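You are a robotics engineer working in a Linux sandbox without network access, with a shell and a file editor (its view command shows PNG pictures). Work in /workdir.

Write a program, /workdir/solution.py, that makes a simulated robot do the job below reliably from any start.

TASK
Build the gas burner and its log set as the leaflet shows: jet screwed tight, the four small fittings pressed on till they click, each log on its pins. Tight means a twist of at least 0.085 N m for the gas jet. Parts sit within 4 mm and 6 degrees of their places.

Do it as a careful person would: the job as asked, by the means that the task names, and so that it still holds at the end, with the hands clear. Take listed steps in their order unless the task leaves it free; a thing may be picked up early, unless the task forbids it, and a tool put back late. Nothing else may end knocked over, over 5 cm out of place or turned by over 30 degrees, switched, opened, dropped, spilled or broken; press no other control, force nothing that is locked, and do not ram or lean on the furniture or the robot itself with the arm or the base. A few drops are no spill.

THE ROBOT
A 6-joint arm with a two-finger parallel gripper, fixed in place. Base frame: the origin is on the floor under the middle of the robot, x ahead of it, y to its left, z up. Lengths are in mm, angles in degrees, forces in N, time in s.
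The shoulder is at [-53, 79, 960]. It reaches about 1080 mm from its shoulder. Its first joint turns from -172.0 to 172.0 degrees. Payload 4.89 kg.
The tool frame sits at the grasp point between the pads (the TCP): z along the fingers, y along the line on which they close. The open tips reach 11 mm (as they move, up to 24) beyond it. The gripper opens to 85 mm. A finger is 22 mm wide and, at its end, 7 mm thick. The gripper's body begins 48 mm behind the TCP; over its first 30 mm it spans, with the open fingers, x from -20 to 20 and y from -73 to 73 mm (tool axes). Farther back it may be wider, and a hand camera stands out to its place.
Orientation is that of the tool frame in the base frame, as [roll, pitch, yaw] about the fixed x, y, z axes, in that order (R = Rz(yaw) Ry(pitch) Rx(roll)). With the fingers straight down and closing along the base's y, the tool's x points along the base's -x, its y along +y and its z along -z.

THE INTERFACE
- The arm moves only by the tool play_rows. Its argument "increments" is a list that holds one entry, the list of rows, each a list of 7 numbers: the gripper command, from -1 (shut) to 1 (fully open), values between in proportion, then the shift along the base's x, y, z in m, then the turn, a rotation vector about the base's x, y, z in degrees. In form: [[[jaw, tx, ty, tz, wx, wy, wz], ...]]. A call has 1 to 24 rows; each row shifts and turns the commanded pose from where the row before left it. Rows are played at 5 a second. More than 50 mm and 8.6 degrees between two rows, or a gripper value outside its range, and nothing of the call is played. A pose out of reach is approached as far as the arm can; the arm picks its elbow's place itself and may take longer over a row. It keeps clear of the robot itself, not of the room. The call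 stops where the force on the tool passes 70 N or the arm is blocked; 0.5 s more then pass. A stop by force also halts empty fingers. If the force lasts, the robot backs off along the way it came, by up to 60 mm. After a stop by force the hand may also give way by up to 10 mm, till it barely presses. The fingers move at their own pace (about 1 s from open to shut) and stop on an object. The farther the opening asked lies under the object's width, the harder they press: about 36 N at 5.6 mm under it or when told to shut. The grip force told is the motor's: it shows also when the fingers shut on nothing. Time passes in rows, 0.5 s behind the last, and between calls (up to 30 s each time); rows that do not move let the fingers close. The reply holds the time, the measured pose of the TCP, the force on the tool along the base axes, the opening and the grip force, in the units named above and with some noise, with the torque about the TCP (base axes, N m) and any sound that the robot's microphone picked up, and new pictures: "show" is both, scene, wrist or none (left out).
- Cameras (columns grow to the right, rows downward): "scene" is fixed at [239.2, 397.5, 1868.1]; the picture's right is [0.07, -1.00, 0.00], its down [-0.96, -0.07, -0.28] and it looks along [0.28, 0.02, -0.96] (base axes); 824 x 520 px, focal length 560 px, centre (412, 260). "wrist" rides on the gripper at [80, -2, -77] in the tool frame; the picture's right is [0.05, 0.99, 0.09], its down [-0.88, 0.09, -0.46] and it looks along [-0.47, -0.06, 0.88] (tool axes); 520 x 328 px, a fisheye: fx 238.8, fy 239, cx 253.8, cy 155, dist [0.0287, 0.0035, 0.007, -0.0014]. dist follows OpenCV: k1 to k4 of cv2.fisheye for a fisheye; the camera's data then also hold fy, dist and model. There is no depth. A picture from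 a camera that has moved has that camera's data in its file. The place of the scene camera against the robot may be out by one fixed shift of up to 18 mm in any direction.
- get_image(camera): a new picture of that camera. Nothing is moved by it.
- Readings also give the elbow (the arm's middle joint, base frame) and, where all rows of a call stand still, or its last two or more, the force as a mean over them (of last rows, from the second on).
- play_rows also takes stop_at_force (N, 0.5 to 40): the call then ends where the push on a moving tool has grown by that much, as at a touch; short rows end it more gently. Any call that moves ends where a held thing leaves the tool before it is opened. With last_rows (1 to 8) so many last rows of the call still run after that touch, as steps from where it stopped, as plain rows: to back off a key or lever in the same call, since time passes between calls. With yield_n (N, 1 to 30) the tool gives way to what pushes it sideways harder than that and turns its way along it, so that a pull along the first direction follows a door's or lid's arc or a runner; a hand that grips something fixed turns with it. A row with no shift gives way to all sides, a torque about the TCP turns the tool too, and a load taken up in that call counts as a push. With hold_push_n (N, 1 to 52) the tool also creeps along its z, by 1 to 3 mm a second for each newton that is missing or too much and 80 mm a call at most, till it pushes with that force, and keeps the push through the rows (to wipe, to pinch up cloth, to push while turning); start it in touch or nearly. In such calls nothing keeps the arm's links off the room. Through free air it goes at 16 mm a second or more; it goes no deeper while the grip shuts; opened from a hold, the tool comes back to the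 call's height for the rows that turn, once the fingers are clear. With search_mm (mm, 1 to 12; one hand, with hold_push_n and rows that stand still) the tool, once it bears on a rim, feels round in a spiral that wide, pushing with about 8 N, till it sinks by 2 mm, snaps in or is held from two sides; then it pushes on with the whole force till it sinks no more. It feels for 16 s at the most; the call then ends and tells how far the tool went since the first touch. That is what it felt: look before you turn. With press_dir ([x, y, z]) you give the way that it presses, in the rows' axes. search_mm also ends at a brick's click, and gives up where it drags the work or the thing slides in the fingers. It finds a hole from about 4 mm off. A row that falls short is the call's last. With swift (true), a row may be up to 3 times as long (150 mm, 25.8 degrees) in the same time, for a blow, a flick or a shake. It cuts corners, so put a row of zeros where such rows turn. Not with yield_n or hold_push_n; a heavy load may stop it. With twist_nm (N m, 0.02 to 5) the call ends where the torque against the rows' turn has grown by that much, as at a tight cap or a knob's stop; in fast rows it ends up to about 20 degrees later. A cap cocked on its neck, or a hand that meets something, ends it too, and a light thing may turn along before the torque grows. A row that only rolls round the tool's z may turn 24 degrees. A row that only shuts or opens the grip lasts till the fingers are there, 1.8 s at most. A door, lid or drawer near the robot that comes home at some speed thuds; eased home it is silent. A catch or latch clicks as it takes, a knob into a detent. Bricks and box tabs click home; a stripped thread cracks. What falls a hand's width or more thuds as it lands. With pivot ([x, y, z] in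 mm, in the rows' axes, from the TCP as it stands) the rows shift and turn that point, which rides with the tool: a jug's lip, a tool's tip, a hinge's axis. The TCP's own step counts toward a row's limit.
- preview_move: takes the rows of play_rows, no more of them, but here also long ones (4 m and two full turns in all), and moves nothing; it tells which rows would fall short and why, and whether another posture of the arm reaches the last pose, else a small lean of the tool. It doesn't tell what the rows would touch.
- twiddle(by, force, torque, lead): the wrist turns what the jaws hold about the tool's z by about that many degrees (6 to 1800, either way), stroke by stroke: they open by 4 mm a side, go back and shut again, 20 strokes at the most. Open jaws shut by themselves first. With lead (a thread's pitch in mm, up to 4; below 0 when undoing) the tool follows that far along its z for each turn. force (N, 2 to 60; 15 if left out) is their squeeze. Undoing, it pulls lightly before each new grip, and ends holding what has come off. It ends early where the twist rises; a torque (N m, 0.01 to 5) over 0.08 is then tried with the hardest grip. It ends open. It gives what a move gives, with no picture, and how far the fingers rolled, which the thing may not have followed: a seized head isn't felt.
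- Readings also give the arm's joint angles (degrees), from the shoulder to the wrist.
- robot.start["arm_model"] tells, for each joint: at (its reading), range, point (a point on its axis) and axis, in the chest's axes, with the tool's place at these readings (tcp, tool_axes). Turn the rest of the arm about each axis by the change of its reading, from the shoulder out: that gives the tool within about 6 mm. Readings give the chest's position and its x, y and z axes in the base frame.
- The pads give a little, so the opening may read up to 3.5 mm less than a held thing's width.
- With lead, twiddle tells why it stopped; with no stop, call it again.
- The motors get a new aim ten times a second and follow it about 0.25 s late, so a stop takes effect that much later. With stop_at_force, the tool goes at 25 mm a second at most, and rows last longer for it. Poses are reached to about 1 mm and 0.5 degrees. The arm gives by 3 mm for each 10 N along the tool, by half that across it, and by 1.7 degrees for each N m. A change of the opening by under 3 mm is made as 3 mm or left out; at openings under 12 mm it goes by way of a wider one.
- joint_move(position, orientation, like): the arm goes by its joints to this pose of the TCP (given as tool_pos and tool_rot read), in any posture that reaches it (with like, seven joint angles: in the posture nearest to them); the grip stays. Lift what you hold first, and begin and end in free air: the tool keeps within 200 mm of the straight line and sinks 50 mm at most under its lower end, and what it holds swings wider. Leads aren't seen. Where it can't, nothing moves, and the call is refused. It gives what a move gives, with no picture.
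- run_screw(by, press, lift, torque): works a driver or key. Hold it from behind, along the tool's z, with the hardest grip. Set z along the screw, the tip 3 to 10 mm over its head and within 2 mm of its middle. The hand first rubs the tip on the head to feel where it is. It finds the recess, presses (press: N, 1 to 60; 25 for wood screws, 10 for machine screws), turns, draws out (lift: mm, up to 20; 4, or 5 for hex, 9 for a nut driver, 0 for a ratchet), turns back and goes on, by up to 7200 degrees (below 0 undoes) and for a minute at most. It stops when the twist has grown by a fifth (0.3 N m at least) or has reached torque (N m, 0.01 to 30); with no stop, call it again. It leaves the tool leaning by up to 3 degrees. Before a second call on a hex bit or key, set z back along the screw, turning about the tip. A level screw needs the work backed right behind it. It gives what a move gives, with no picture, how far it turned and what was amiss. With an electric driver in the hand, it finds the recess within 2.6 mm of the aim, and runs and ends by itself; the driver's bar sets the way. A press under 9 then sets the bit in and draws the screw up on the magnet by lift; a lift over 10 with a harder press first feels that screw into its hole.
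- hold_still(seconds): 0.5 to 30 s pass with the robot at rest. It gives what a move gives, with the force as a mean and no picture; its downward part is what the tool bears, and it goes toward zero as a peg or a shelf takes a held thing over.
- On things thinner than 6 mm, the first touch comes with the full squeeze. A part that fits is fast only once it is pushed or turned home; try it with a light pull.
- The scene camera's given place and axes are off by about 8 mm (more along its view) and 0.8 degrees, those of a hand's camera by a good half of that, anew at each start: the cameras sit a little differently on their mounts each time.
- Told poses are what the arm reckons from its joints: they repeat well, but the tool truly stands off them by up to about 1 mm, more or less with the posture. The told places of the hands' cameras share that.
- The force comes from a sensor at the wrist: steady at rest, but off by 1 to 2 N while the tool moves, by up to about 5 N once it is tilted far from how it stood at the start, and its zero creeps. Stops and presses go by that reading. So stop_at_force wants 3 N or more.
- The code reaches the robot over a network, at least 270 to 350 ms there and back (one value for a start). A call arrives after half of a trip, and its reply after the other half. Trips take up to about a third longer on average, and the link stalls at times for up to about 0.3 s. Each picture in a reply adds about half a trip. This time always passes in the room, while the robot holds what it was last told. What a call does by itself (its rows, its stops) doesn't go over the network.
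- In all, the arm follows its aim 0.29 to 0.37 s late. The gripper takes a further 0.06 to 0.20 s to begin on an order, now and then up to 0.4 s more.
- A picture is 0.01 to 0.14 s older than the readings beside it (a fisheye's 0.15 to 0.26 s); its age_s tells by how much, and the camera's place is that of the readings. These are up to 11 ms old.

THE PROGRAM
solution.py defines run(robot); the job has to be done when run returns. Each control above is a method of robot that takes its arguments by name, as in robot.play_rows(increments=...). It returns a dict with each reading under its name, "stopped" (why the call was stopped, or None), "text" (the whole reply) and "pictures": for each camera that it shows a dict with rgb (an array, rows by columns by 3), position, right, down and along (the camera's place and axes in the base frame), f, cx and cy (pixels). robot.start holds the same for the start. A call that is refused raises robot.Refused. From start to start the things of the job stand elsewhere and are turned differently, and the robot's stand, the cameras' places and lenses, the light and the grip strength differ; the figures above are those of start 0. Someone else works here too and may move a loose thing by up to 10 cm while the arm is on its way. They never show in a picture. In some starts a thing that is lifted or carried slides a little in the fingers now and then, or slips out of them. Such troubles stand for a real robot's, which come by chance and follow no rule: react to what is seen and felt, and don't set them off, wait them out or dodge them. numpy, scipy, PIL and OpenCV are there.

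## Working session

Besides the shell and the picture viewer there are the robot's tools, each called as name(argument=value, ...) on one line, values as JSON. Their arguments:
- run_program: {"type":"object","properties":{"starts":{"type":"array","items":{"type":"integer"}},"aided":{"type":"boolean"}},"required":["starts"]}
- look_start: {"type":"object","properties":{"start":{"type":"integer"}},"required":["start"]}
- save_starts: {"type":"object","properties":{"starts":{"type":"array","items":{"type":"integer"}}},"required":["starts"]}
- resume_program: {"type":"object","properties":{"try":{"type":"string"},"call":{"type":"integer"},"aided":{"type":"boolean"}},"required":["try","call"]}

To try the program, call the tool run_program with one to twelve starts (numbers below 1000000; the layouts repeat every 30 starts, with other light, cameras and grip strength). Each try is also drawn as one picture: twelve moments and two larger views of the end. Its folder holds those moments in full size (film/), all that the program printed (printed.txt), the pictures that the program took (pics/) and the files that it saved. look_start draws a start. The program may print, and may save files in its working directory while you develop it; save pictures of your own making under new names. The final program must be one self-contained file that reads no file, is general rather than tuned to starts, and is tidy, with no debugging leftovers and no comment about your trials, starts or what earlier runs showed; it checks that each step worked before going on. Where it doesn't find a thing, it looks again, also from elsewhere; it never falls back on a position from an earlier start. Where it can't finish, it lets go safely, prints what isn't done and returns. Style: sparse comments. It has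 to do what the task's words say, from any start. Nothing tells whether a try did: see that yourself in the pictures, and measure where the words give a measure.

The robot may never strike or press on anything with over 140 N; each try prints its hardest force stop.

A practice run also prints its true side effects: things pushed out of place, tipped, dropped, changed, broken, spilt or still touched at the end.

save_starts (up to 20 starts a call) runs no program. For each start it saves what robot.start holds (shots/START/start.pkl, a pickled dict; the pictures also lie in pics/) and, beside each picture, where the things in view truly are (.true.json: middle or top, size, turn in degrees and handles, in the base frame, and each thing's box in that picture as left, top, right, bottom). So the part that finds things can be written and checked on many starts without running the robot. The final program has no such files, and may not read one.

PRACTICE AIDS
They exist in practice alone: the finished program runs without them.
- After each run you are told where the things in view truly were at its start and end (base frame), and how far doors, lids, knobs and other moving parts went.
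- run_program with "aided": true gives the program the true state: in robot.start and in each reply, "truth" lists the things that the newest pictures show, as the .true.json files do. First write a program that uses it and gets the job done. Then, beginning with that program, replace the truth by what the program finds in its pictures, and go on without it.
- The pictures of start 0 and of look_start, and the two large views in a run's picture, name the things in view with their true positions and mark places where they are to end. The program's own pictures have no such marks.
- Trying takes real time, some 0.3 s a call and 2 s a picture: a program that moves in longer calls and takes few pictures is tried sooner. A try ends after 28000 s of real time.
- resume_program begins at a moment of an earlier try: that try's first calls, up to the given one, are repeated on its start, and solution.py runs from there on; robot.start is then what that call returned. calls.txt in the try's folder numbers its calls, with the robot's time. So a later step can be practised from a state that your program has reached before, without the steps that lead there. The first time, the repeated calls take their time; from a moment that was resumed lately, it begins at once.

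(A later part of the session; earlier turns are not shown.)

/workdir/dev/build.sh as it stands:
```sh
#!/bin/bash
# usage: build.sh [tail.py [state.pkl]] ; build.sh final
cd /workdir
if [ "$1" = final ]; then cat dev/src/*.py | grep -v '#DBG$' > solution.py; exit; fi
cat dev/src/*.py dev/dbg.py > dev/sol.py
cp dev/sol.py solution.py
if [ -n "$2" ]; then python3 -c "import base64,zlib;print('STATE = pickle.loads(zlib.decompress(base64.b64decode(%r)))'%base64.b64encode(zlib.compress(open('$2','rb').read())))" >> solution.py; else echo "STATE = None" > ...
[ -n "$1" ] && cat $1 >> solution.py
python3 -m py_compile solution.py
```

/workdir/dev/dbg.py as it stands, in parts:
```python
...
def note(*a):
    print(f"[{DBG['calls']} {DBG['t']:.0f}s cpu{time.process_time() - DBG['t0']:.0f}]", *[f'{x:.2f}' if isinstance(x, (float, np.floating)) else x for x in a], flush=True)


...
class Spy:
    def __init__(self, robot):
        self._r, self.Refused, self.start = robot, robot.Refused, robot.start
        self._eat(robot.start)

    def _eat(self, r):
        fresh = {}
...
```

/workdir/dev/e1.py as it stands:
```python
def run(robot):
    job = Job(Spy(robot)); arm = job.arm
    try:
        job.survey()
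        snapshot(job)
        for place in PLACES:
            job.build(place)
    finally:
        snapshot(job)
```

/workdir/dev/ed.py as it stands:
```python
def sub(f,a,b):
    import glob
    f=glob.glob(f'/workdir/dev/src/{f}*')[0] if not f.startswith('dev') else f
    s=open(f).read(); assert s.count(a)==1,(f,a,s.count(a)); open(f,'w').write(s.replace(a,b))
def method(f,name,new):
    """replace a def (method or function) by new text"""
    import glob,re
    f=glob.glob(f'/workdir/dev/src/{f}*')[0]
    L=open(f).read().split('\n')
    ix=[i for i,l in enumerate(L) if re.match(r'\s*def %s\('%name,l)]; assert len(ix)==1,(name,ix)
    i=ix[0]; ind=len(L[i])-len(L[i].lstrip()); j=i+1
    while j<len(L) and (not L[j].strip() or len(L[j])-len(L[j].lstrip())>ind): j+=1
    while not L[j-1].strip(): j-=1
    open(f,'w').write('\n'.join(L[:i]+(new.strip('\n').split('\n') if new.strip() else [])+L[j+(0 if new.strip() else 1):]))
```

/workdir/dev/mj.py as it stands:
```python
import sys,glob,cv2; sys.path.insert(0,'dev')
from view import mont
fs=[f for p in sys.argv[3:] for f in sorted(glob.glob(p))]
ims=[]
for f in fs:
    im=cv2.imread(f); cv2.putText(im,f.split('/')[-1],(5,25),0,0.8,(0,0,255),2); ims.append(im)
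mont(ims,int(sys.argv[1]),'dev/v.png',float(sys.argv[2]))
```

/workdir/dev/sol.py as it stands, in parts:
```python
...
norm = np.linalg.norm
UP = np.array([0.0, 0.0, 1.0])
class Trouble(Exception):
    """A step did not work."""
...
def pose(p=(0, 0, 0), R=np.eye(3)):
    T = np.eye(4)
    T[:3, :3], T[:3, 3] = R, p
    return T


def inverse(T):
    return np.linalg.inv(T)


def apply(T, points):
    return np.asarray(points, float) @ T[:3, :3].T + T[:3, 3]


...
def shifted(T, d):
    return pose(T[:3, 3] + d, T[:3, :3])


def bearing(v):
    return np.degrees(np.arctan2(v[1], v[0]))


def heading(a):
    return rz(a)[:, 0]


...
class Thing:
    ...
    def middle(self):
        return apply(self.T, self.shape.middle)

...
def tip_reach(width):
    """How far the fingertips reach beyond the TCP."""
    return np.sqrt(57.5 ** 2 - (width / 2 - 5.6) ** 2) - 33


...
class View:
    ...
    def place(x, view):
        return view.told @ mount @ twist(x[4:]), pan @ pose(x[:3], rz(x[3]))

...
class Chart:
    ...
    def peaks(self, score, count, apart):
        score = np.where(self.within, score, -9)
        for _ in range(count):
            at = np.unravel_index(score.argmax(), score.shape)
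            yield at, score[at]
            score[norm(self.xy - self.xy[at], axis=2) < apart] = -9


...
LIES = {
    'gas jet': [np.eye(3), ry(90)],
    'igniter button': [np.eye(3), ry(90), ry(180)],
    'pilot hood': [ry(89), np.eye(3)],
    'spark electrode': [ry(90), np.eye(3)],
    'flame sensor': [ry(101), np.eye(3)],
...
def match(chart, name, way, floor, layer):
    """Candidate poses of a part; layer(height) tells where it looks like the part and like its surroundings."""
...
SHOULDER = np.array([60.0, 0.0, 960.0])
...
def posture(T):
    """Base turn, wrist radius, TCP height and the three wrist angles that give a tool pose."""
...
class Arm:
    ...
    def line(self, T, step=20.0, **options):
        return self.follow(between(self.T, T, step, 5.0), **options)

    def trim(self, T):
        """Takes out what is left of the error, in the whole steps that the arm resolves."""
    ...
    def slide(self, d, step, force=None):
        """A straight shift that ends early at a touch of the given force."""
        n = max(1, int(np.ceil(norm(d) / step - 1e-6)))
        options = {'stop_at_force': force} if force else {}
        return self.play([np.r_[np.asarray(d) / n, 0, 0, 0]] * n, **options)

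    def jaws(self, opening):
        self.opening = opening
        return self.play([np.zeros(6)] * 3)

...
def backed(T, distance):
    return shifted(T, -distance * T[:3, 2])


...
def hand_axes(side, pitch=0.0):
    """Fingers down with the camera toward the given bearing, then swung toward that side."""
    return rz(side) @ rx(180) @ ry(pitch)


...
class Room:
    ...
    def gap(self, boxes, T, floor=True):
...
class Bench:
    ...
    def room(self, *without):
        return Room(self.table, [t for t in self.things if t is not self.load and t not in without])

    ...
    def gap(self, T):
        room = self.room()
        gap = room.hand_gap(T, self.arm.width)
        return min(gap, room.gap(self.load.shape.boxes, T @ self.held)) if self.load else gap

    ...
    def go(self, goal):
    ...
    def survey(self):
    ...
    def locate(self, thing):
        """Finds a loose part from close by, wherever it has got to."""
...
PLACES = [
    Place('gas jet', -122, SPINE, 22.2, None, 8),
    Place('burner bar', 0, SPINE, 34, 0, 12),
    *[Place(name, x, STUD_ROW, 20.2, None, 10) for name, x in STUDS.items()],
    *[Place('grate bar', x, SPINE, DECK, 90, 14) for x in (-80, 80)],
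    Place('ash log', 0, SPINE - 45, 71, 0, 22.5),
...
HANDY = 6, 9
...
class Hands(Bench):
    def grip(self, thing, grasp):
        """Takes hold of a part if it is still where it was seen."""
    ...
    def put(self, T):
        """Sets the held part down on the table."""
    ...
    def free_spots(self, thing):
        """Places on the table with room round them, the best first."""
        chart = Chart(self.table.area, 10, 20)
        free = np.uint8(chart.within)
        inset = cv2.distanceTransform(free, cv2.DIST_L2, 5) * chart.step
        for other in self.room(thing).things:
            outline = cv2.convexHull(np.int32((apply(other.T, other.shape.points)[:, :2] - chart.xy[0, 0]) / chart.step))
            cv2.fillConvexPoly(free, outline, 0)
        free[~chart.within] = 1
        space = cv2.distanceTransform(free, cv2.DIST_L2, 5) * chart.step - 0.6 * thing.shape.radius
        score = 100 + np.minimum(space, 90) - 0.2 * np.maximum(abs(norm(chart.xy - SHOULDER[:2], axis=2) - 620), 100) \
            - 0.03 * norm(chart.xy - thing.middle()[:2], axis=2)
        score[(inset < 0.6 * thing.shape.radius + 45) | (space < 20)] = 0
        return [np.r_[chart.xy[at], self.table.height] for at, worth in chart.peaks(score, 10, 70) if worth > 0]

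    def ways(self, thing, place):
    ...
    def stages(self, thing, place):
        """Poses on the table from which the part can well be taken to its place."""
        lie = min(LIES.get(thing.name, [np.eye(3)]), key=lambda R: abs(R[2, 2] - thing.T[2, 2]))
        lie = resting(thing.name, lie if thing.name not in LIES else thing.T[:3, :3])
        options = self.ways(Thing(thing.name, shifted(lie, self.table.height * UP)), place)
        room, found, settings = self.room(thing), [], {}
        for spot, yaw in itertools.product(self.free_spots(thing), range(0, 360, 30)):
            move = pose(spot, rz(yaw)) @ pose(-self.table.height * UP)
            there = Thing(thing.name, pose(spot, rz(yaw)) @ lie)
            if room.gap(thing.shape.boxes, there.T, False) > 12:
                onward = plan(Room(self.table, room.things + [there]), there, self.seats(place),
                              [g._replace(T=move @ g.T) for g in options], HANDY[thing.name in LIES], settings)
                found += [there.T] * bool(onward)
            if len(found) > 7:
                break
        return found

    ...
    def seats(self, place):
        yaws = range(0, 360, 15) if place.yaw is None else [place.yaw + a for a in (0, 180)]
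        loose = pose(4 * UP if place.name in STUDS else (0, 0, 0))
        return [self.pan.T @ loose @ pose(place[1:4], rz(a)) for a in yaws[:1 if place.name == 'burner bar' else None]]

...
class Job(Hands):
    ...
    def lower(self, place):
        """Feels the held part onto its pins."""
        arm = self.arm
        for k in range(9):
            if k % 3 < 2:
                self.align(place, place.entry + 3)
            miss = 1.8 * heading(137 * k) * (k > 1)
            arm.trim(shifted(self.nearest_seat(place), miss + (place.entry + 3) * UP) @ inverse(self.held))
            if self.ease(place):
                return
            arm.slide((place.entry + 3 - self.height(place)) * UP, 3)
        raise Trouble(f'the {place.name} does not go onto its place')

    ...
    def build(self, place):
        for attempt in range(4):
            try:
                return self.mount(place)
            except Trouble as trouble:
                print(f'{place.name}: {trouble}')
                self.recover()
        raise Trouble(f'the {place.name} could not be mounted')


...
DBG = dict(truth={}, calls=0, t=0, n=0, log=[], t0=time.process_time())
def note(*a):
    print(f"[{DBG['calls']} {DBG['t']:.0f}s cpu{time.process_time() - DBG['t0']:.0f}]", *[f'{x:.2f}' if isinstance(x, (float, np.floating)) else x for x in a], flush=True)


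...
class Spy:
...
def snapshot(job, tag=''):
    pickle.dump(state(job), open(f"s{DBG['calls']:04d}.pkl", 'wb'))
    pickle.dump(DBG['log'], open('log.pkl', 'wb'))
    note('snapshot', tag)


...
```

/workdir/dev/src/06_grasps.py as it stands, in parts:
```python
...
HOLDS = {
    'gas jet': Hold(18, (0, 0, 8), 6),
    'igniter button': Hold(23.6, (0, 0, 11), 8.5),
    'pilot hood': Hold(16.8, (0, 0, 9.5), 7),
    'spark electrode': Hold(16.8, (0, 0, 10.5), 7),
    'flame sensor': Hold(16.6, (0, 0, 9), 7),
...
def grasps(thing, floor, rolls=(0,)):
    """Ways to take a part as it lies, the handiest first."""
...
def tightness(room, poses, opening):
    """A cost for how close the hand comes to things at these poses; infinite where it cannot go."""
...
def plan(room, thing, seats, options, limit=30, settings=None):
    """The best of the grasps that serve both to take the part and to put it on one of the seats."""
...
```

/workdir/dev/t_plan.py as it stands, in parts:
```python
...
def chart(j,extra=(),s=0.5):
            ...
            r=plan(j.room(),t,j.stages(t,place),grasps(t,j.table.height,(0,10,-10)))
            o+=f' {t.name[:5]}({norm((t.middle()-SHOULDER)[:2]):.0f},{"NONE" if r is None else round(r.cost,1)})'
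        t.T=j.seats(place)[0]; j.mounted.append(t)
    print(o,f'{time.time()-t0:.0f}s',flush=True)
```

View /workdir/dev/v.png

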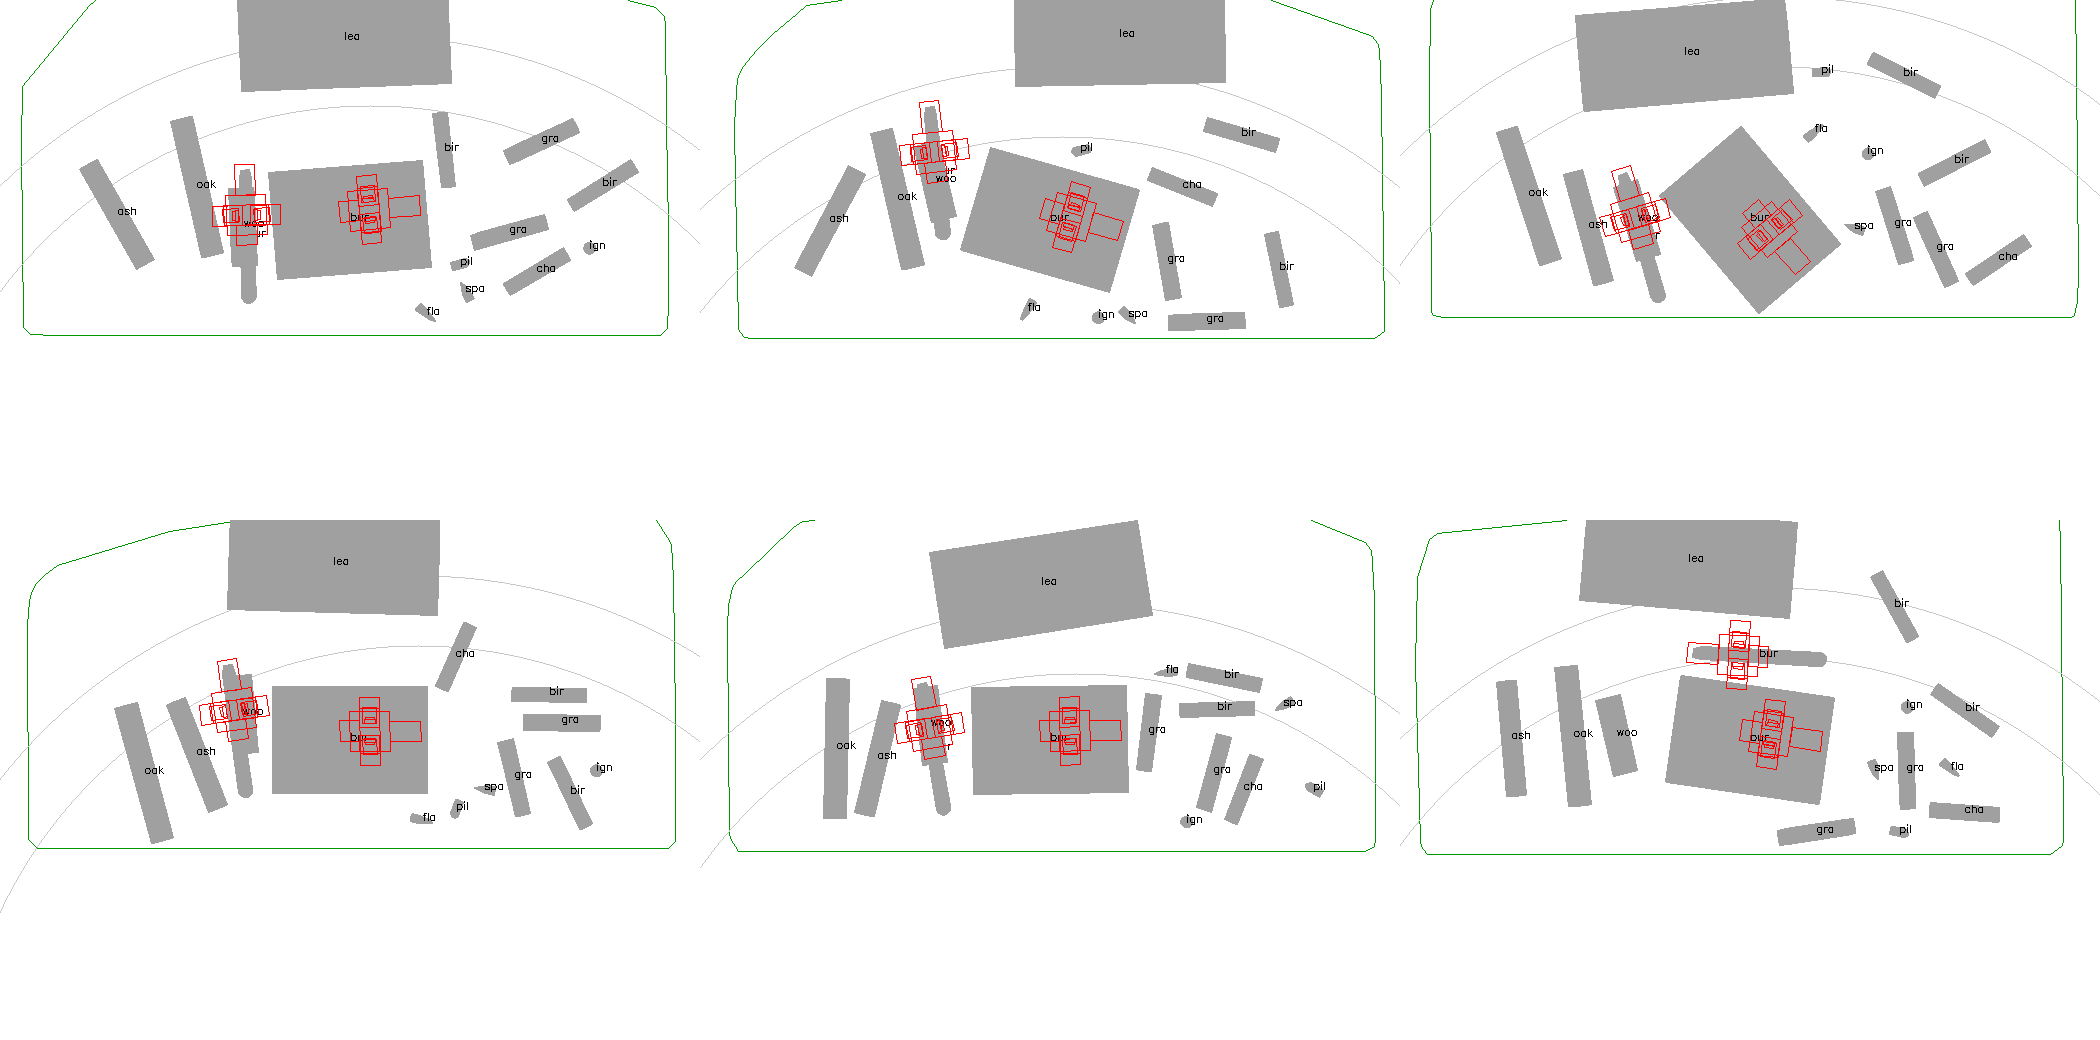

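```bash
cd /workdir; python3 - <<'E'
import sys; sys.path.insert(0,'dev')
from ed import *
sub('08',"""        score[(inset < 0.6 * thing.shape.radius + 45) | (space < 20)] = 0
        return [np.r_[chart.xy[at], self.table.height] for at, worth in chart.peaks(score, 10, 70) if worth > 0]
""","""        score[(inset < 50) | (space < 35)] = 0
        return [np.r_[chart.xy[at], self.table.height] for at, worth in chart.peaks(score, 25, 55) if worth > 0]
""")
sub('08',"""        space = cv2.distanceTransform(free, cv2.DIST_L2, 5) * chart.step - 0.6 * thing.shape.radius
        score = 100 + np.minimum(space, 90) - 0.2 * np.maximum(abs(norm(chart.xy - SHOULDER[:2], axis=2) - 620), 100) \\
            - 0.03 * norm(chart.xy - thing.middle()[:2], axis=2)
""","""        space = cv2.distanceTransform(free, cv2.DIST_L2, 5) * chart.step
        strain = np.maximum(abs(norm(chart.xy - SHOULDER[:2], axis=2) - 650) - 130, 0)
        score = 50 + np.minimum(space, 100) + 0.5 * np.minimum(inset, 120) - 0.5 * strain \\
            - 0.03 * norm(chart.xy - thing.middle()[:2], axis=2)
""")
sub('08',"""            if room.gap(thing.shape.boxes, there.T, False) > 12:
""","""            if self.table.inset(there) > 20 and room.gap(thing.shape.boxes, there.T, False) > 12:
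""")
method('04','inset','''
    def inset(self, thing):
        points = apply(thing.T, list(itertools.product(*thing.shape.box.T)))
        return min(cv2.pointPolygonTest(self.area, (float(x), float(y)), True) for x, y, _ in points)
''')
method('08','fetch','''
    def fetch(self, thing, depth=0):
        """Moves a part to where it is easier to take, or first the neighbour that is in the way."""
        stages = self.stages(thing, self.place_for(thing))
        options = grasps(thing, self.table.height, (0, 10, -10))
        found = plan(self.room(), thing, stages, options)
        note('fetch', thing.name, len(stages), found and (found.cost, posture(found.grasp.T).round(), found.seat[:3, 3]))  #DBG
        if found:
            return self.grip(thing, found.grasp) and self.put(found.seat)
        near = sorted((t for t in self.loose() if t is not thing),
                      key=lambda t: norm(apply(t.T, t.shape.skin()) - thing.middle(), axis=1).min())[:3]
        for others in [[t] for t in near] + [near]:
            if depth < 2 and others and plan(self.room(*others), thing, stages, options):
                self.locate(others[0])
                return self.fetch(others[0], depth + 1)
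        return self.rake(thing)

    def rake(self, thing):
        """Draws a part that lies too far out nearer with the shut fingers."""
        arm, stroke = self.arm, raking(self.room(thing), thing)
        if not stroke:
            raise Trouble(f'the {thing.name} cannot be reached')
        T, pull = stroke
        note('rake', thing.name, posture(T).round(), pull)  #DBG
        arm.jaws(0)
        self.go(backed(T, 40))
        arm.trim(backed(T, 40))
        arm.slide(T[:3, 3] - arm.T[:3, 3], 4, 4)
        arm.slide(pull, 4, 20)
        note('raked', arm.force, arm.T[:3, 3] - T[:3, 3])  #DBG
        arm.line(shifted(backed(arm.T, 35), 20 * UP), 10)
        thing.T = shifted(thing.T, pull * (1 if thing.name in LIES else 0.5))

    def loose(self):
        return [t for t in self.things if t.name in HOLDS and t not in self.mounted]

    def place_for(self, thing):
        return [p for p in PLACES if p.name == thing.name][sum(t.name == thing.name for t in self.mounted)]
''')
open('dev/src/06_grasps.py','a').write('''def raking(room, thing):
    """The pose in which the shut fingers hook behind a part, and the pull that brings it nearer."""
    skin, tip, best = apply(thing.T, thing.shape.skin()), tip_reach(0), (np.inf, None)
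    arms = [0] if thing.name in LIES else np.array([-0.6, 0.6, -0.3, 0.3]) * thing.shape.radius
    for arm, veer in itertools.product(arms, (0, 10, -10, 20, -20, 35, -35)):
        spot = apply(thing.T, HOLDS[thing.name].contact) + arm * thing.T[:3, 0]
        out = heading(bearing(spot - SHOULDER) + veer)
        lane = skin[abs((skin - spot) @ np.cross(out, UP)) < 12]
        free = len(list(itertools.takewhile(
            lambda d: room.gap(thing.shape.boxes, shifted(thing.T, -d * out), False) > 3, range(20, 90, 10))))
        for lean, lap, camera in itertools.product(range(10, 60, 5), (16, 10, 6), (1, -1)):
            cost = lean / 10 + abs(veer) / 15 - lap / 3 - free - abs(arm) / 15
            if not free or cost >= best[0]:
                continue
            R = hand_axes(bearing(camera * out), camera * lean)
            back = camera * R[:, 0]
            touch = lane[(lane @ back).argmax()]
            touch = touch + 2.5 * back - ((touch - spot) @ R[:, 1]) * R[:, 1]
            lap = min(lap, (touch[2] - room.table.height - 2.5) / -R[2, 2])
            T, pull = pose(touch + 11 * back + (lap - tip) * R[:, 2], R), -10 * (free + 1) * out
            cost += tightness(room, [T, backed(T, 40), shifted(T, pull / 2), shifted(T, pull)], 0)
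            best = min(best, (cost, (T, pull)), key=lambda b: b[0])
    return best[1]


''')
sub('dev/t_plan.py',"""            o+=f' {t.name[:5]}({norm((t.middle()-SHOULDER)[:2]):.0f},{"NONE" if r is None else round(r.cost,1)})'
""","""            o+=f' {t.name[:5]}({norm((t.middle()-SHOULDER)[:2]):.0f},{"NONE" if r is None else round(r.cost,1)})'
            if r is None:
                s=raking(j.room(t),t); o+=f' rake {s and (posture(s[0]).round(),round(s[0][2,3]-j.table.height),round(norm(s[1])),apply(inverse(t.T),s[0][:3,3]).round())}'
""")
E
dev/build.sh dev/e1.py; python3 dev/t_plan.py 'range(0,15)' > dev/a.out & python3 dev/t_plan.py 'range(15,30)' > dev/b.out; wait; cat dev/a.out dev/b.out
```

```text
0: 3s
1: gas j(943,2.1) burne(735,0.0) pilot(587,0.1) flame(865,2.1) birch(1061,NONE) rake (array([ 24., 804., 780.,  53.,  73., 168.]), 37, 80, array([ 23., -11.,  37.])) 6s
2: pilot(439,0.3) flame(536,8.9) 3s
3: flame(859,0.9) 3s
4: burne(737,0.0) pilot(685,0.1) spark(836,0.4) flame(866,4.7) birch(924,3.9) 6s
5: flame(570,10.2) 4s
6: burne(707,0.0) pilot(633,0.1) 3s
7: pilot(749,0.2) 4s
8: burne(679,0.0) pilot(490,0.1) spark(783,0.0) flame(579,0.6) 4s
9: pilot(493,NONE) rake (array([-96., 335., 777.,  14.,  86., 163.]), 29, 80, array([-20., -19.,   4.])) flame(650,0.9) 4s
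10: gas j(969,1.9) burne(886,1.5) birch(993,NONE) rake (array([ 26., 809., 770.,  25.,  86.,  -8.]), 29, 80, array([-45.,  22.,  29.])) 4s
11: burne(642,0.0) pilot(916,5.4) flame(795,0.9) 4s
12: gas j(954,2.1) spark(864,0.0) flame(824,0.9) grate(959,3.4) 4s
13: spark(763,1.5) 3s
14: 3s
15: flame(811,0.9) 3s
16: spark(859,0.0) 2s
17: spark(817,0.0) flame(751,1.0) 3s
18: burne(776,0.0) charr(984,NONE) rake (array([ 27., 797., 765.,  25.,  86.,  -8.]), 31, 80, array([-40., -22.,  31.])) 4s
19: burne(835,2.2) 2s
20: gas j(923,1.8) burne(744,0.0) flame(1050,NONE) rake (array([ 16., 809., 776.,  43.,  76., 165.]), 31, 80, array([-20., -10.,   7.])) 4s
21: burne(716,0.0) flame(911,2.9) ash l(930,3.0) 4s
22: flame(822,0.9) 2s
23: spark(815,1.8) flame(873,0.9) 3s
24: gas j(925,1.8) burne(805,0.0) flame(840,1.0) birch(990,NONE) rake (array([ 27., 803., 774.,  25.,  86.,  -8.]), 31, 80, array([ 43., -22.,  31.])) 6s
25: spark(763,0.0) flame(873,1.2) 4s
26: gas j(985,3.0) flame(927,1.2) charr(1026,4.7) 4s
27: burne(823,0.0) spark(955,1.9) flame(942,4.1) birch(961,3.9) 4s
28: burne(927,3.8) pilot(629,5.8) spark(729,5.6) flame(787,0.9) birch(1055,11.3) 8s
29: flame(753,1.2) 4s
```

```bash
cd /workdir; python3 - <<'E'
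import sys; sys.path.insert(0,'dev')
from ed import *
sub('dev/dbg.py',"for x in a], flush=True)","for x in a], file=open('notes.txt', 'a') if 'robot' in DBG else None, flush=True)")
sub('dev/dbg.py',"        self._eat(robot.start)\n","        self._eat(robot.start)\n        DBG['robot'] = 1\n")
sub('09',"""                print(f'{place.name}: {trouble}')
""","""                print(f'{place.name}: {trouble}')
                note('TROUBLE', place.name, trouble)  #DBG
""")
E
cat > dev/sum.sh <<'E'
#!/bin/bash
# short summary of runs: sum.sh 029
cd /workdir
for d in $(ls -dv runs/$1_start*); do echo "== $d"; python3 - $d <<'P'
import sys,re
o=''; ease=0
for l in open(sys.argv[1]+'/notes.txt'):
    m=re.match(r'\[(\d+) \S+ \S+\] +(.*)',l)
    if not m: continue
    c,t=m.groups(); w=t.split()
    if 'TOUCH' in t: pass
    if t.startswith('try'): ease+=1
    if t.startswith('check'):
        a=re.findall(r'\] (\d\.\d\d) ',t)[0]; o+=f" {w[1][:5]}:{a}"+(f"x{ease}" if ease>1 else ''); ease=0
    elif t.startswith('TROUBLE'): o+=f"\n   [{c} {t[8:110]}]"
    elif t.startswith('fetch'): o+=' f'
    elif t.startswith('rake '): o+=f' RAKE@{c}'
    elif t.startswith('spot'):
        a=float(re.findall(r' (\d(?:\.\d\d)?) ',t)[0])
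        if a<0.55: o+=f' (spot@{c} {a})'
    elif t.startswith('last look'):
        if float(w[2])<0.55: o+=f' (last@{c} {w[2]})'
    elif t.startswith('measure'):
        a=float(re.findall(r'\] (\d\.\d\d) ',t)[0])
        if a<0.52 or int(w[1])>10: o+=f' (meas@{c} {a})'
    elif t.startswith('register'):
        if float(w[-1])<0.65: o+=f' (reg@{c} {w[-1]})'
    elif t.startswith('short'): o+=f' (short@{c})'
    elif t.startswith('>') and 'TOUCH' not in t and 'twiddle' not in t and "'snap'" not in t: o+=f' <{c} {t[12:70]}>'
print(o)
P
done
E
chmod +x dev/sum.sh; python3 - <<'E'
import sys; sys.path.insert(0,'/workdir/dev')
from ed import *
sub('09',"""            miss = 1.8 * heading(137 * k) * (k > 1)
""","""            miss = 1.8 * heading(137 * k) * (k > 1)
            note('try', k, miss)  #DBG
""")
E
dev/build.sh dev/e1.py
```

```text
(no output)
```

run_program(starts=[1,20,9,10], aided=true)

```text
start 1: the program crashed; ended at 981 s after 426 calls; force stops 0; side effects: none; picture: runs/029_start1/film.png
truly, at the start (base frame, mm): burner bar middle [346.0, 677.0, 758.0], turned 65.0 degrees; grate bar middle [615.0, 312.0, 782.0], turned 75.0 degrees; grate bar middle [787.0, 270.0, 782.0], turned -78.0 degrees; oak log middle [353.0, 847.0, 767.0], turned 57.0 degrees; ash log middle [208.0, 892.0, 767.0], turned -166.0 degrees; birch log middle [846.0, 178.0, 755.0], turned -150.0 degrees; charred log middle [806.0, 479.0, 755.0], turned 167.0 degrees; birch log middle [943.0, 589.0, 755.0], turned 132.0 degrees; gas jet middle [683.0, 708.0, 752.0], turned 42.0 degrees; pilot hood middle [501.0, 388.0, 752.0], turned 146.0 degrees; spark electrode middle [469.0, 437.0, 751.0], turned 59.0 degrees; flame sensor middle [845.0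, 364.0, 750.0], turned -1.0 degrees; igniter button middle [738.0, 445.0, 753.0], turned -125.0 degrees
truly, at the end (base frame, mm): burner bar middle [578.0, 618.0, 788.0], turned -31.0 degrees; grate bar middle [513.0, 659.0, 798.0], turned 148.0 degrees; grate bar middle [649.0, 575.0, 798.0], turned -31.0 degrees; oak log middle [604.0, 656.0, 839.0], turned 148.0 degrees; ash log middle [557.0, 579.0, 839.0], turned 148.0 degrees; birch log middle [846.0, 178.0, 755.0], turned -150.0 degrees; charred log middle [806.0, 479.0, 755.0], turned 167.0 degrees; birch log middle [943.0, 589.0, 755.0], turned 132.0 degrees; pilot hood middle [453.0, 573.0, 781.0], turned 148.0 degrees; spark electrode middle [492.0, 550.0, 783.0], turned -92.0 degrees; flame sensor middle [530.0, 526.0, 785.0], turned -91.0 degrees; igniter button middle [620.0, 471.0, 773.0], turned -156.0 degrees; leaflet middle [746.0, 864.0, 875.0], turned -34.0 degrees; burner pan middle [571.0, 602.0, 768.0], turned -32.0 degrees
Traceback (most recent call last):
  File "solution.py", line 1660, in run
    job.build(place)
    ~~~~~~~~~^^^^^^^
  File "solution.py", line 1555, in build
    return self.mount(place)
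           ~~~~~~~~~~^^^^^^^
  File "solution.py", line 1528, in mount
    seat = self.take(place)
  File "solution.py", line 1445, in take
    self.fetch(thing, place)
    ~~~~~~~~~~^^^^^^^^^^^^^^
  File "solution.py", line 1357, in fetch
    if depth < 2 and others and plan(self.room(*others), thing, stages, options):
       ^^^^^^^^^
TypeError: '<' not supported between instances of 'Place' and 'int'

start 20: the program crashed; ended at 546 s after 219 calls; force stops 0; side effects: none; picture: runs/029_start20/film.png
truly, at the start (base frame, mm): burner bar middle [351.0, 685.0, 761.0], turned 48.0 degrees; grate bar middle [646.0, 249.0, 784.0], turned 54.0 degrees; grate bar middle [293.0, 874.0, 784.0], turned -16.0 degrees; oak log middle [306.0, 732.0, 770.0], turned 44.0 degrees; ash log middle [763.0, 375.0, 770.0], turned 49.0 degrees; birch log middle [787.0, 152.0, 757.0], turned -7.0 degrees; charred log middle [968.0, 304.0, 757.0], turned -160.0 degrees; birch log middle [720.0, 592.0, 757.0], turned 132.0 degrees; gas jet middle [888.0, 408.0, 755.0], turned -10.0 degrees; pilot hood middle [387.0, 460.0, 754.0], turned -98.0 degrees; spark electrode middle [830.0, 279.0, 754.0], turned -45.0 degrees; flame sensor middle [993.0, 482.0, 753.0], turned 114.0 degrees; igniter button middle [661.0, 338.0, 756.0], turned 137.0 degrees
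truly, at the end (base frame, mm): burner bar middle [533.0, 559.0, 791.0], turned -46.0 degrees; grate bar middle [646.0, 249.0, 784.0], turned 54.0 degrees; grate bar middle [293.0, 874.0, 784.0], turned -16.0 degrees; oak log middle [306.0, 732.0, 770.0], turned 44.0 degrees; ash log middle [763.0, 375.0, 770.0], turned 49.0 degrees; birch log middle [787.0, 152.0, 757.0], turned -7.0 degrees; charred log middle [968.0, 304.0, 757.0], turned -160.0 degrees; birch log middle [720.0, 592.0, 757.0], turned 132.0 degrees; pilot hood middle [400.0, 545.0, 784.0], turned 149.0 degrees; spark electrode middle [432.0, 513.0, 786.0], turned -46.0 degrees; flame sensor middle [993.0, 482.0, 753.0], turned 114.0 degrees; igniter button middle [661.0, 338.0, 756.0], turned 137.0 degrees
Traceback (most recent call last):
  File "solution.py", line 1660, in run
    job.build(place)
    ~~~~~~~~~^^^^^^^
  File "solution.py", line 1555, in build
    return self.mount(place)
           ~~~~~~~~~~^^^^^^^
  File "solution.py", line 1528, in mount
    seat = self.take(place)
  File "solution.py", line 1445, in take
    self.fetch(thing, place)
    ~~~~~~~~~~^^^^^^^^^^^^^^
  File "solution.py", line 1357, in fetch
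    if depth < 2 and others and plan(self.room(*others), thing, stages, options):
       ^^^^^^^^^
TypeError: '<' not supported between instances of 'Place' and 'int'

start 9: the program crashed; ended at 306 s after 94 calls; force stops 0; side effects: none; picture: runs/029_start9/film.png
truly, at the start (base frame, mm): burner bar middle [634.0, -267.0, 763.0], turned 128.0 degrees; grate bar middle [250.0, -287.0, 787.0], turned 138.0 degrees; grate bar middle [192.0, -524.0, 787.0], turned -76.0 degrees; oak log middle [879.0, -64.0, 773.0], turned -66.0 degrees; ash log middle [676.0, -134.0, 773.0], turned -22.0 degrees; birch log middle [63.0, -568.0, 760.0], turned -35.0 degrees; charred log middle [444.0, -772.0, 760.0], turned 126.0 degrees; birch log middle [244.0, -737.0, 760.0], turned -30.0 degrees; gas jet middle [232.0, -406.0, 758.0], turned -159.0 degrees; pilot hood middle [168.0, -481.0, 757.0], turned -151.0 degrees; spark electrode middle [290.0, -619.0, 757.0], turned -32.0 degrees; flame sensor middle [119.0, -647.0, 755.0], turned 147.0 degrees; igniter button middle [396.0, -584.0, 759.0], turned -145.0 degrees; burner pan middle [445.0, -361.0, 773.0], turned -139.0 degrees; wooden rest middle [617.0, -228.0, 752.0], turned -132.0 degrees; leaflet middle [735.0, -578.0, 881.0], turned -142.0 degrees
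truly, at the end (base frame, mm): burner bar middle [458.0, -373.0, 793.0], turned -139.0 degrees; grate bar middle [250.0, -287.0, 787.0], turned 138.0 degrees; grate bar middle [192.0, -524.0, 787.0], turned -76.0 degrees; oak log middle [879.0, -64.0, 773.0], turned -66.0 degrees; ash log middle [676.0, -134.0, 773.0], turned -22.0 degrees; birch log middle [63.0, -568.0, 760.0], turned -35.0 degrees; charred log middle [444.0, -772.0, 760.0], turned 126.0 degrees; birch log middle [244.0, -737.0, 760.0], turned -30.0 degrees; pilot hood middle [168.0, -481.0, 757.0], turned -151.0 degrees; spark electrode middle [290.0, -619.0, 757.0], turned -32.0 degrees; flame sensor middle [119.0, -647.0, 755.0], turned 147.0 degrees; igniter button middle [396.0, -584.0, 759.0], turned -145.0 degrees; burner pan middle [445.0, -361.0, 773.0], turned -139.0 degrees
Traceback (most recent call last):
  File "solution.py", line 1660, in run
    job.build(place)
    ~~~~~~~~~^^^^^^^
  File "solution.py", line 1555, in build
    return self.mount(place)
           ~~~~~~~~~~^^^^^^^
  File "solution.py", line 1528, in mount
    seat = self.take(place)
  File "solution.py", line 1445, in take
    self.fetch(thing, place)
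    ~~~~~~~~~~^^^^^^^^^^^^^^
  File "solution.py", line 1357, in fetch
    if depth < 2 and others and plan(self.room(*others), thing, stages, options):
       ^^^^^^^^^
TypeError: '<' not supported between instances of 'Place' and 'int'

start 10: the program crashed; ended at 961 s after 425 calls; force stops 0; side effects: none; picture: runs/029_start10/film.png
truly, at the start (base frame, mm): burner bar middle [370.0, 830.0, 757.0], turned 59.0 degrees; grate bar middle [623.0, 268.0, 780.0], turned 55.0 degrees; grate bar middle [632.0, 412.0, 780.0], turned -27.0 degrees; oak log middle [276.0, 836.0, 766.0], turned -114.0 degrees; ash log middle [142.0, 882.0, 766.0], turned -155.0 degrees; birch log middle [801.0, 264.0, 753.0], turned -115.0 degrees; charred log middle [746.0, 512.0, 753.0], turned 121.0 degrees; birch log middle [903.0, 524.0, 753.0], turned -53.0 degrees; gas jet middle [730.0, 700.0, 751.0], turned -30.0 degrees; pilot hood middle [628.0, 693.0, 750.0], turned -23.0 degrees; spark electrode middle [504.0, 371.0, 750.0], turned -83.0 degrees; flame sensor middle [350.0, 502.0, 749.0], turned -158.0 degrees; igniter button middle [454.0, 405.0, 752.0], turned -121.0 degrees
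truly, at the end (base frame, mm): burner bar middle [507.0, 631.0, 787.0], turned -53.0 degrees; grate bar middle [556.0, 565.0, 796.0], turned -53.0 degrees; grate bar middle [461.0, 693.0, 796.0], turned -53.0 degrees; oak log middle [544.0, 655.0, 838.0], turned 127.0 degrees; ash log middle [472.0, 603.0, 838.0], turned -53.0 degrees; birch log middle [801.0, 264.0, 753.0], turned -115.0 degrees; charred log middle [746.0, 512.0, 753.0], turned 121.0 degrees; birch log middle [903.0, 524.0, 753.0], turned -53.0 degrees; gas jet middle [436.0, 727.0, 773.0], turned 7.0 degrees; pilot hood middle [374.0, 635.0, 780.0], turned -53.0 degrees; spark electrode middle [401.0, 599.0, 782.0], turned -59.0 degrees; flame sensor middle [428.0, 563.0, 784.0], turned -83.0 degrees; igniter button middle [491.0, 479.0, 772.0], turned 67.0 degrees; leaflet middle [756.0, 847.0, 874.0], turned -35.0 degrees; burner pan middle [495.0, 619.0, 766.0], turned -53.0 degrees
Traceback (most recent call last):
  File "solution.py", line 1660, in run
    job.build(place)
    ~~~~~~~~~^^^^^^^
  File "solution.py", line 1555, in build
    return self.mount(place)
           ~~~~~~~~~~^^^^^^^
  File "solution.py", line 1528, in mount
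    seat = self.take(place)
  File "solution.py", line 1445, in take
    self.fetch(thing, place)
    ~~~~~~~~~~^^^^^^^^^^^^^^
  File "solution.py", line 1357, in fetch
    if depth < 2 and others and plan(self.room(*others), thing, stages, options):
       ^^^^^^^^^
TypeError: '<' not supported between instances of 'Place' and 'int'
```

```bash
cd /workdir; dev/sum.sh 029
```

```text
== runs/029_start1
 f gas:1.00 f burne:0.95 f pilot:0.97 spark:0.90 f flame:0.63 ignit:1.00 grate:0.56 grate:0.62 ash:0.69 oak:0.80 f
== runs/029_start9
 gas:1.00 burne:0.96 f
== runs/029_start10
 (spot@30 0.54) f (last@34 0.44) (meas@43 0.39) gas:0.97 f burne:0.96 pilot:0.97 spark:0.79 flame:0.54 ignit:0.93 grate:0.69 grate:0.74 ash:0.66 oak:0.83 f
== runs/029_start20
 f gas:0.93 f burne:0.92 pilot:1.00 spark:0.77 f
```

```bash
cd /workdir; python3 - <<'E'
import sys; sys.path.insert(0,'/workdir/dev')
from ed import *
sub('09',"self.fetch(thing, place)","self.fetch(thing)")
E
cat > dev/e1.py <<'E'
def run(robot):
    import traceback
    job = Job(Spy(robot)); arm = job.arm
    try:
        job.survey()
        snapshot(job)
        for place in PLACES:
            job.build(place)
    except Exception as e:
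        note('TROUBLE', 'END', traceback.format_exc()); print('ENDED', repr(e))
    snapshot(job)
E
cat > dev/e3.py <<'E'
def run(robot):
    import traceback
    job = Job(Spy(robot)); arm = job.arm
    try:
        job.survey()
        snapshot(job)
        thing = max(job.loose(), key=lambda t: norm(t.middle() - SHOULDER))
        place = job.place_for(thing)
        for _ in range(6):
            job.locate(thing)
            if plan(job.room(), thing, job.seats(place), job.ways(thing, place), HANDY[thing.name in LIES] + 2):
                print('ok'); break
            job.fetch(thing)
    except Exception as e:
        note('TROUBLE', 'END', traceback.format_exc()); print('ENDED', repr(e))
    snapshot(job)
E
dev/build.sh dev/e3.py; python3 -m pyflakes dev/sol.py; python3 dev/mj.py 3 0.6 runs/029_start10/d003*.jpg runs/029_start10/d004[0-9]_spot.jpg; sed -n 16,40p runs/029_start10/notes.txt | cut -c1-170
```

```text
[28 63s cpu21] snapshot 
[30 84s cpu21] spot gas jet 0.54 off [ 0.  -0.1  0.3] yaw -30.0 tilt 0
[30 84s cpu22] fetch gas jet 8 (np.float64(1.8499974083381105), array([ 35., 813., 770.,   8.,  78., 124.]), array([724.44, 359.13, 741.83]))
[34 99s cpu22] last look 0.44 [ 1.55 -0.29 -0.  ] off [ 1.6 -0.4  0.3] yaw -30.0 tilt 0
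[39 108s cpu22] gripped 20.80 [0.2 0.1 0.5] [ 0.21 -0.41 -0.04]
[40 110s cpu22] lifted 20.80 [-0.9  1.1  0.1] [-0.15 -0.14 -0.03]
[43 120s cpu24] measure 100 [-7.97  0.25  9.03] [-0.12  5.68 -0.06] 0.39 off [-2.9  4.8 -9.9] yaw 179.0 tilt 0
[48 130s cpu24] put -2.68 [ 0.5  0.  -0.4]
[52 136s cpu24] spot gas jet 1.38 off [0.4 0.3 0.3] yaw -166.0 tilt 0
[52 136s cpu25] plan gas jet 0.07 [ 18. 645. 768.   0.  90. 154.] [ 53. 708. 790.  -0.  90.  17.]
[56 149s cpu25] last look 1.00 [ 0.12 -0.14  0.  ] off [0.5 0.2 0.3] yaw -166.0 tilt 0
[61 158s cpu25] gripped 18.00 [-0.4 -0.1  0.6] [-0.01 -0.37  0.17]
[62 160s cpu25] lifted 18.00 [-0.5  0.1  0. ] [ 0.   -0.1  -0.01]
[65 169s cpu25] register [ 0.07  0.19 -0.06] [0.   0.01 0.02] 0.84
[65 169s cpu25] measure 4 [0.07 0.38 0.04] [-0.    0.18  0.01] 0.89 off [ 0.3  0.9 -0.1] yaw 7.0 tilt 1
[67 172s cpu25] aligned 0.69 [-0.34  0.33 -0.28] [ 0.2  -0.26 -0.  ]
[68 174s cpu25] snapshot 
[69 174s cpu25] register [ 0.29 -0.18 -0.16] [-0.    0.01  0.  ] 0.80
[69 174s cpu25] measure 4 [ 0.03 -0.13  0.13] [-0.   -0.03 -0.  ] 0.83 off [ 0.4  0.8 -0.1] yaw 7.0 tilt 0
[69 174s cpu25] aligned 0.77 [-0.48  0.38 -0.46] [ 0.21 -0.28  0.  ]
[69 174s cpu25] try 0 [0. 0. 0.]
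[71 178s cpu25]    > play_rows stopped in row 7: TOUCH {} [-0.2, 0.2, 0.3] 18.00
[71 178s cpu25] ease 3.85 [ 0.3  0.5 -0.1] [-0.15  0.01 -0.02]
[73 244s cpu25]    > twiddle  {'fingers rolled': 1030.0, 'strokes': 7} [0.1, 0.0, -0.3] 28.00
[74 266s cpu25]    > twiddle the twist at the wrist rose to the torque asked for {'fingers rolled': 39.0, 'strokes': 2} [-0.2, -0.3, -0.1] 28.00
python3.13: No module named pyflakes
```

View /workdir/dev/v.png

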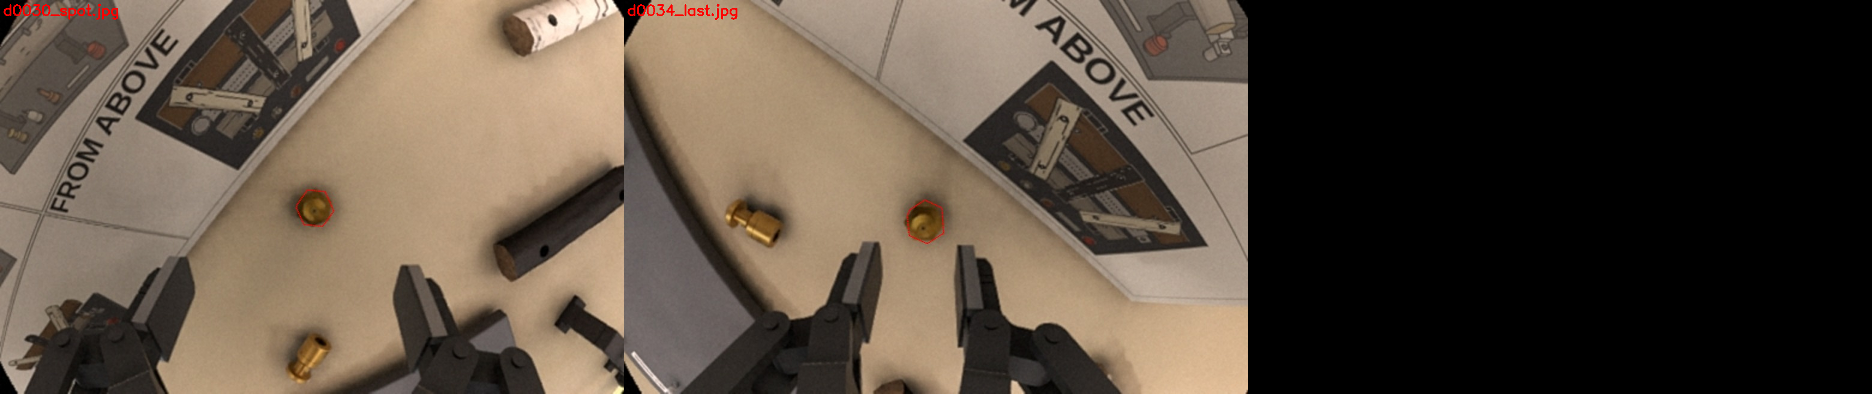

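run_program(starts=[1,20,18], aided=true)

```text
start 1: the program ran to its end; ended at 91 s after 31 calls; force stops 0; side effects: none; picture: runs/030_start1/film.png
truly, at the start (base frame, mm): burner bar middle [346.0, 677.0, 758.0], turned 65.0 degrees; grate bar middle [615.0, 312.0, 782.0], turned 75.0 degrees; grate bar middle [787.0, 270.0, 782.0], turned -78.0 degrees; oak log middle [353.0, 847.0, 767.0], turned 57.0 degrees; ash log middle [208.0, 892.0, 767.0], turned -166.0 degrees; birch log middle [846.0, 178.0, 755.0], turned -150.0 degrees; charred log middle [806.0, 479.0, 755.0], turned 167.0 degrees; birch log middle [943.0, 589.0, 755.0], turned 132.0 degrees; gas jet middle [683.0, 708.0, 752.0], turned 42.0 degrees; pilot hood middle [501.0, 388.0, 752.0], turned 146.0 degrees; spark electrode middle [469.0, 437.0, 751.0], turned 59.0 degrees; flame sensor middle [845.0, 364.0, 750.0], turned -1.0 degrees; igniter button middle [738.0, 445.0, 753.0], turned -125.0 degrees
truly, at the end (base frame, mm): burner bar middle [346.0, 677.0, 758.0], turned 65.0 degrees; grate bar middle [615.0, 312.0, 782.0], turned 75.0 degrees; grate bar middle [787.0, 270.0, 782.0], turned -78.0 degrees; oak log middle [353.0, 847.0, 767.0], turned 57.0 degrees; ash log middle [208.0, 892.0, 767.0], turned -166.0 degrees; birch log middle [846.0, 178.0, 755.0], turned -150.0 degrees; charred log middle [806.0, 479.0, 755.0], turned 167.0 degrees; birch log middle [943.0, 589.0, 755.0], turned 132.0 degrees; gas jet middle [683.0, 708.0, 752.0], turned 42.0 degrees; pilot hood middle [501.0, 388.0, 752.0], turned 146.0 degrees; spark electrode middle [469.0, 437.0, 751.0], turned 59.0 degrees; igniter button middle [738.0, 445.0, 753.0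], turned -125.0 degrees; leaflet middle [746.0, 864.0, 875.0], turned -34.0 degrees; burner pan middle [571.0, 602.0, 768.0], turned -32.0 degrees
ENDED Trouble('the birch log cannot be reached')

start 20: the program ran to its end; ended at 189 s after 70 calls; force stops 0; side effects: none; picture: runs/030_start20/film.png
truly, at the start (base frame, mm): burner bar middle [351.0, 685.0, 761.0], turned 48.0 degrees; grate bar middle [646.0, 249.0, 784.0], turned 54.0 degrees; grate bar middle [293.0, 874.0, 784.0], turned -16.0 degrees; oak log middle [306.0, 732.0, 770.0], turned 44.0 degrees; ash log middle [763.0, 375.0, 770.0], turned 49.0 degrees; birch log middle [787.0, 152.0, 757.0], turned -7.0 degrees; charred log middle [968.0, 304.0, 757.0], turned -160.0 degrees; birch log middle [720.0, 592.0, 757.0], turned 132.0 degrees; gas jet middle [888.0, 408.0, 755.0], turned -10.0 degrees; pilot hood middle [387.0, 460.0, 754.0], turned -98.0 degrees; spark electrode middle [830.0, 279.0, 754.0], turned -45.0 degrees; flame sensor middle [993.0, 482.0, 753.0], turned 114.0 degrees; igniter button middle [661.0, 338.0, 756.0], turned 137.0 degrees
truly, at the end (base frame, mm): burner bar middle [351.0, 685.0, 761.0], turned 48.0 degrees; grate bar middle [646.0, 249.0, 784.0], turned 54.0 degrees; grate bar middle [293.0, 874.0, 784.0], turned -16.0 degrees; oak log middle [306.0, 732.0, 770.0], turned 44.0 degrees; ash log middle [763.0, 375.0, 770.0], turned 49.0 degrees; birch log middle [787.0, 152.0, 757.0], turned -7.0 degrees; charred log middle [968.0, 304.0, 757.0], turned -160.0 degrees; birch log middle [720.0, 592.0, 757.0], turned 132.0 degrees; gas jet middle [888.0, 408.0, 755.0], turned -10.0 degrees; pilot hood middle [387.0,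 460.0, 754.0], turned -98.0 degrees; spark electrode middle [830.0, 279.0, 754.0], turned -45.0 degrees; flame sensor middle [98.0, 780.0, 752.0], turned -105.0 degrees; igniter button middle [661.0, 338.0, 756.0], turned 137.0 degrees; wooden rest middle [347.0, 681.0, 749.0], turned -45.0 degrees
ok

start 18: the program ran to its end; ended at 114 s after 39 calls; force stops 0; side effects: none; picture: runs/030_start18/film.png
truly, at the start (base frame, mm): burner bar middle [252.0, 752.0, 749.0], turned 64.0 degrees; grate bar middle [559.0, 347.0, 773.0], turned -42.0 degrees; grate bar middle [21.0, 855.0, 773.0], turned -28.0 degrees; oak log middle [175.0, 797.0, 759.0], turned 57.0 degrees; ash log middle [784.0, 365.0, 759.0], turned 127.0 degrees; birch log middle [695.0, 267.0, 746.0], turned 123.0 degrees; charred log middle [838.0, 602.0, 746.0], turned 119.0 degrees; birch log middle [713.0, 654.0, 746.0], turned 39.0 degrees; gas jet middle [586.0, 499.0, 744.0], turned 100.0 degrees; pilot hood middle [316.0, 457.0, 743.0], turned 118.0 degrees; spark electrode middle [375.0, 416.0, 743.0], turned -116.0 degrees; flame sensor middle [515.0, 708.0, 741.0], turned 129.0 degrees; igniter button middle [490.0, 382.0, 745.0], turned 133.0 degrees; burner pan middle [404.0, 602.0, 759.0], turned -36.0 degrees; wooden rest middle [255.0, 767.0, 738.0], turned -35.0 degrees
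truly, at the end (base frame, mm): burner bar middle [252.0, 752.0, 749.0], turned 64.0 degrees; grate bar middle [21.0, 855.0, 773.0], turned -28.0 degrees; oak log middle [175.0, 797.0, 759.0], turned 57.0 degrees; ash log middle [784.0, 365.0, 759.0], turned 127.0 degrees; birch log middle [695.0, 267.0, 746.0], turned 123.0 degrees; charred log middle [791.0, 584.0, 746.0], turned 88.0 degrees; birch log middle [713.0, 654.0, 746.0], turned 39.0 degrees; gas jet middle [586.0, 499.0, 744.0], turned 100.0 degrees; pilot hood middle [316.0, 457.0, 743.0], turned 118.0 degrees; spark electrode middle [375.0, 416.0, 743.0], turned -116.0 degrees; flame sensor middle [515.0, 708.0, 741.0], turned 129.0 degrees; burner pan middle [404.0, 602.0, 759.0], turned -36.0 degrees; leaflet middle [529.0, 900.0, 867.0], turned -30.0 degrees
ok
```

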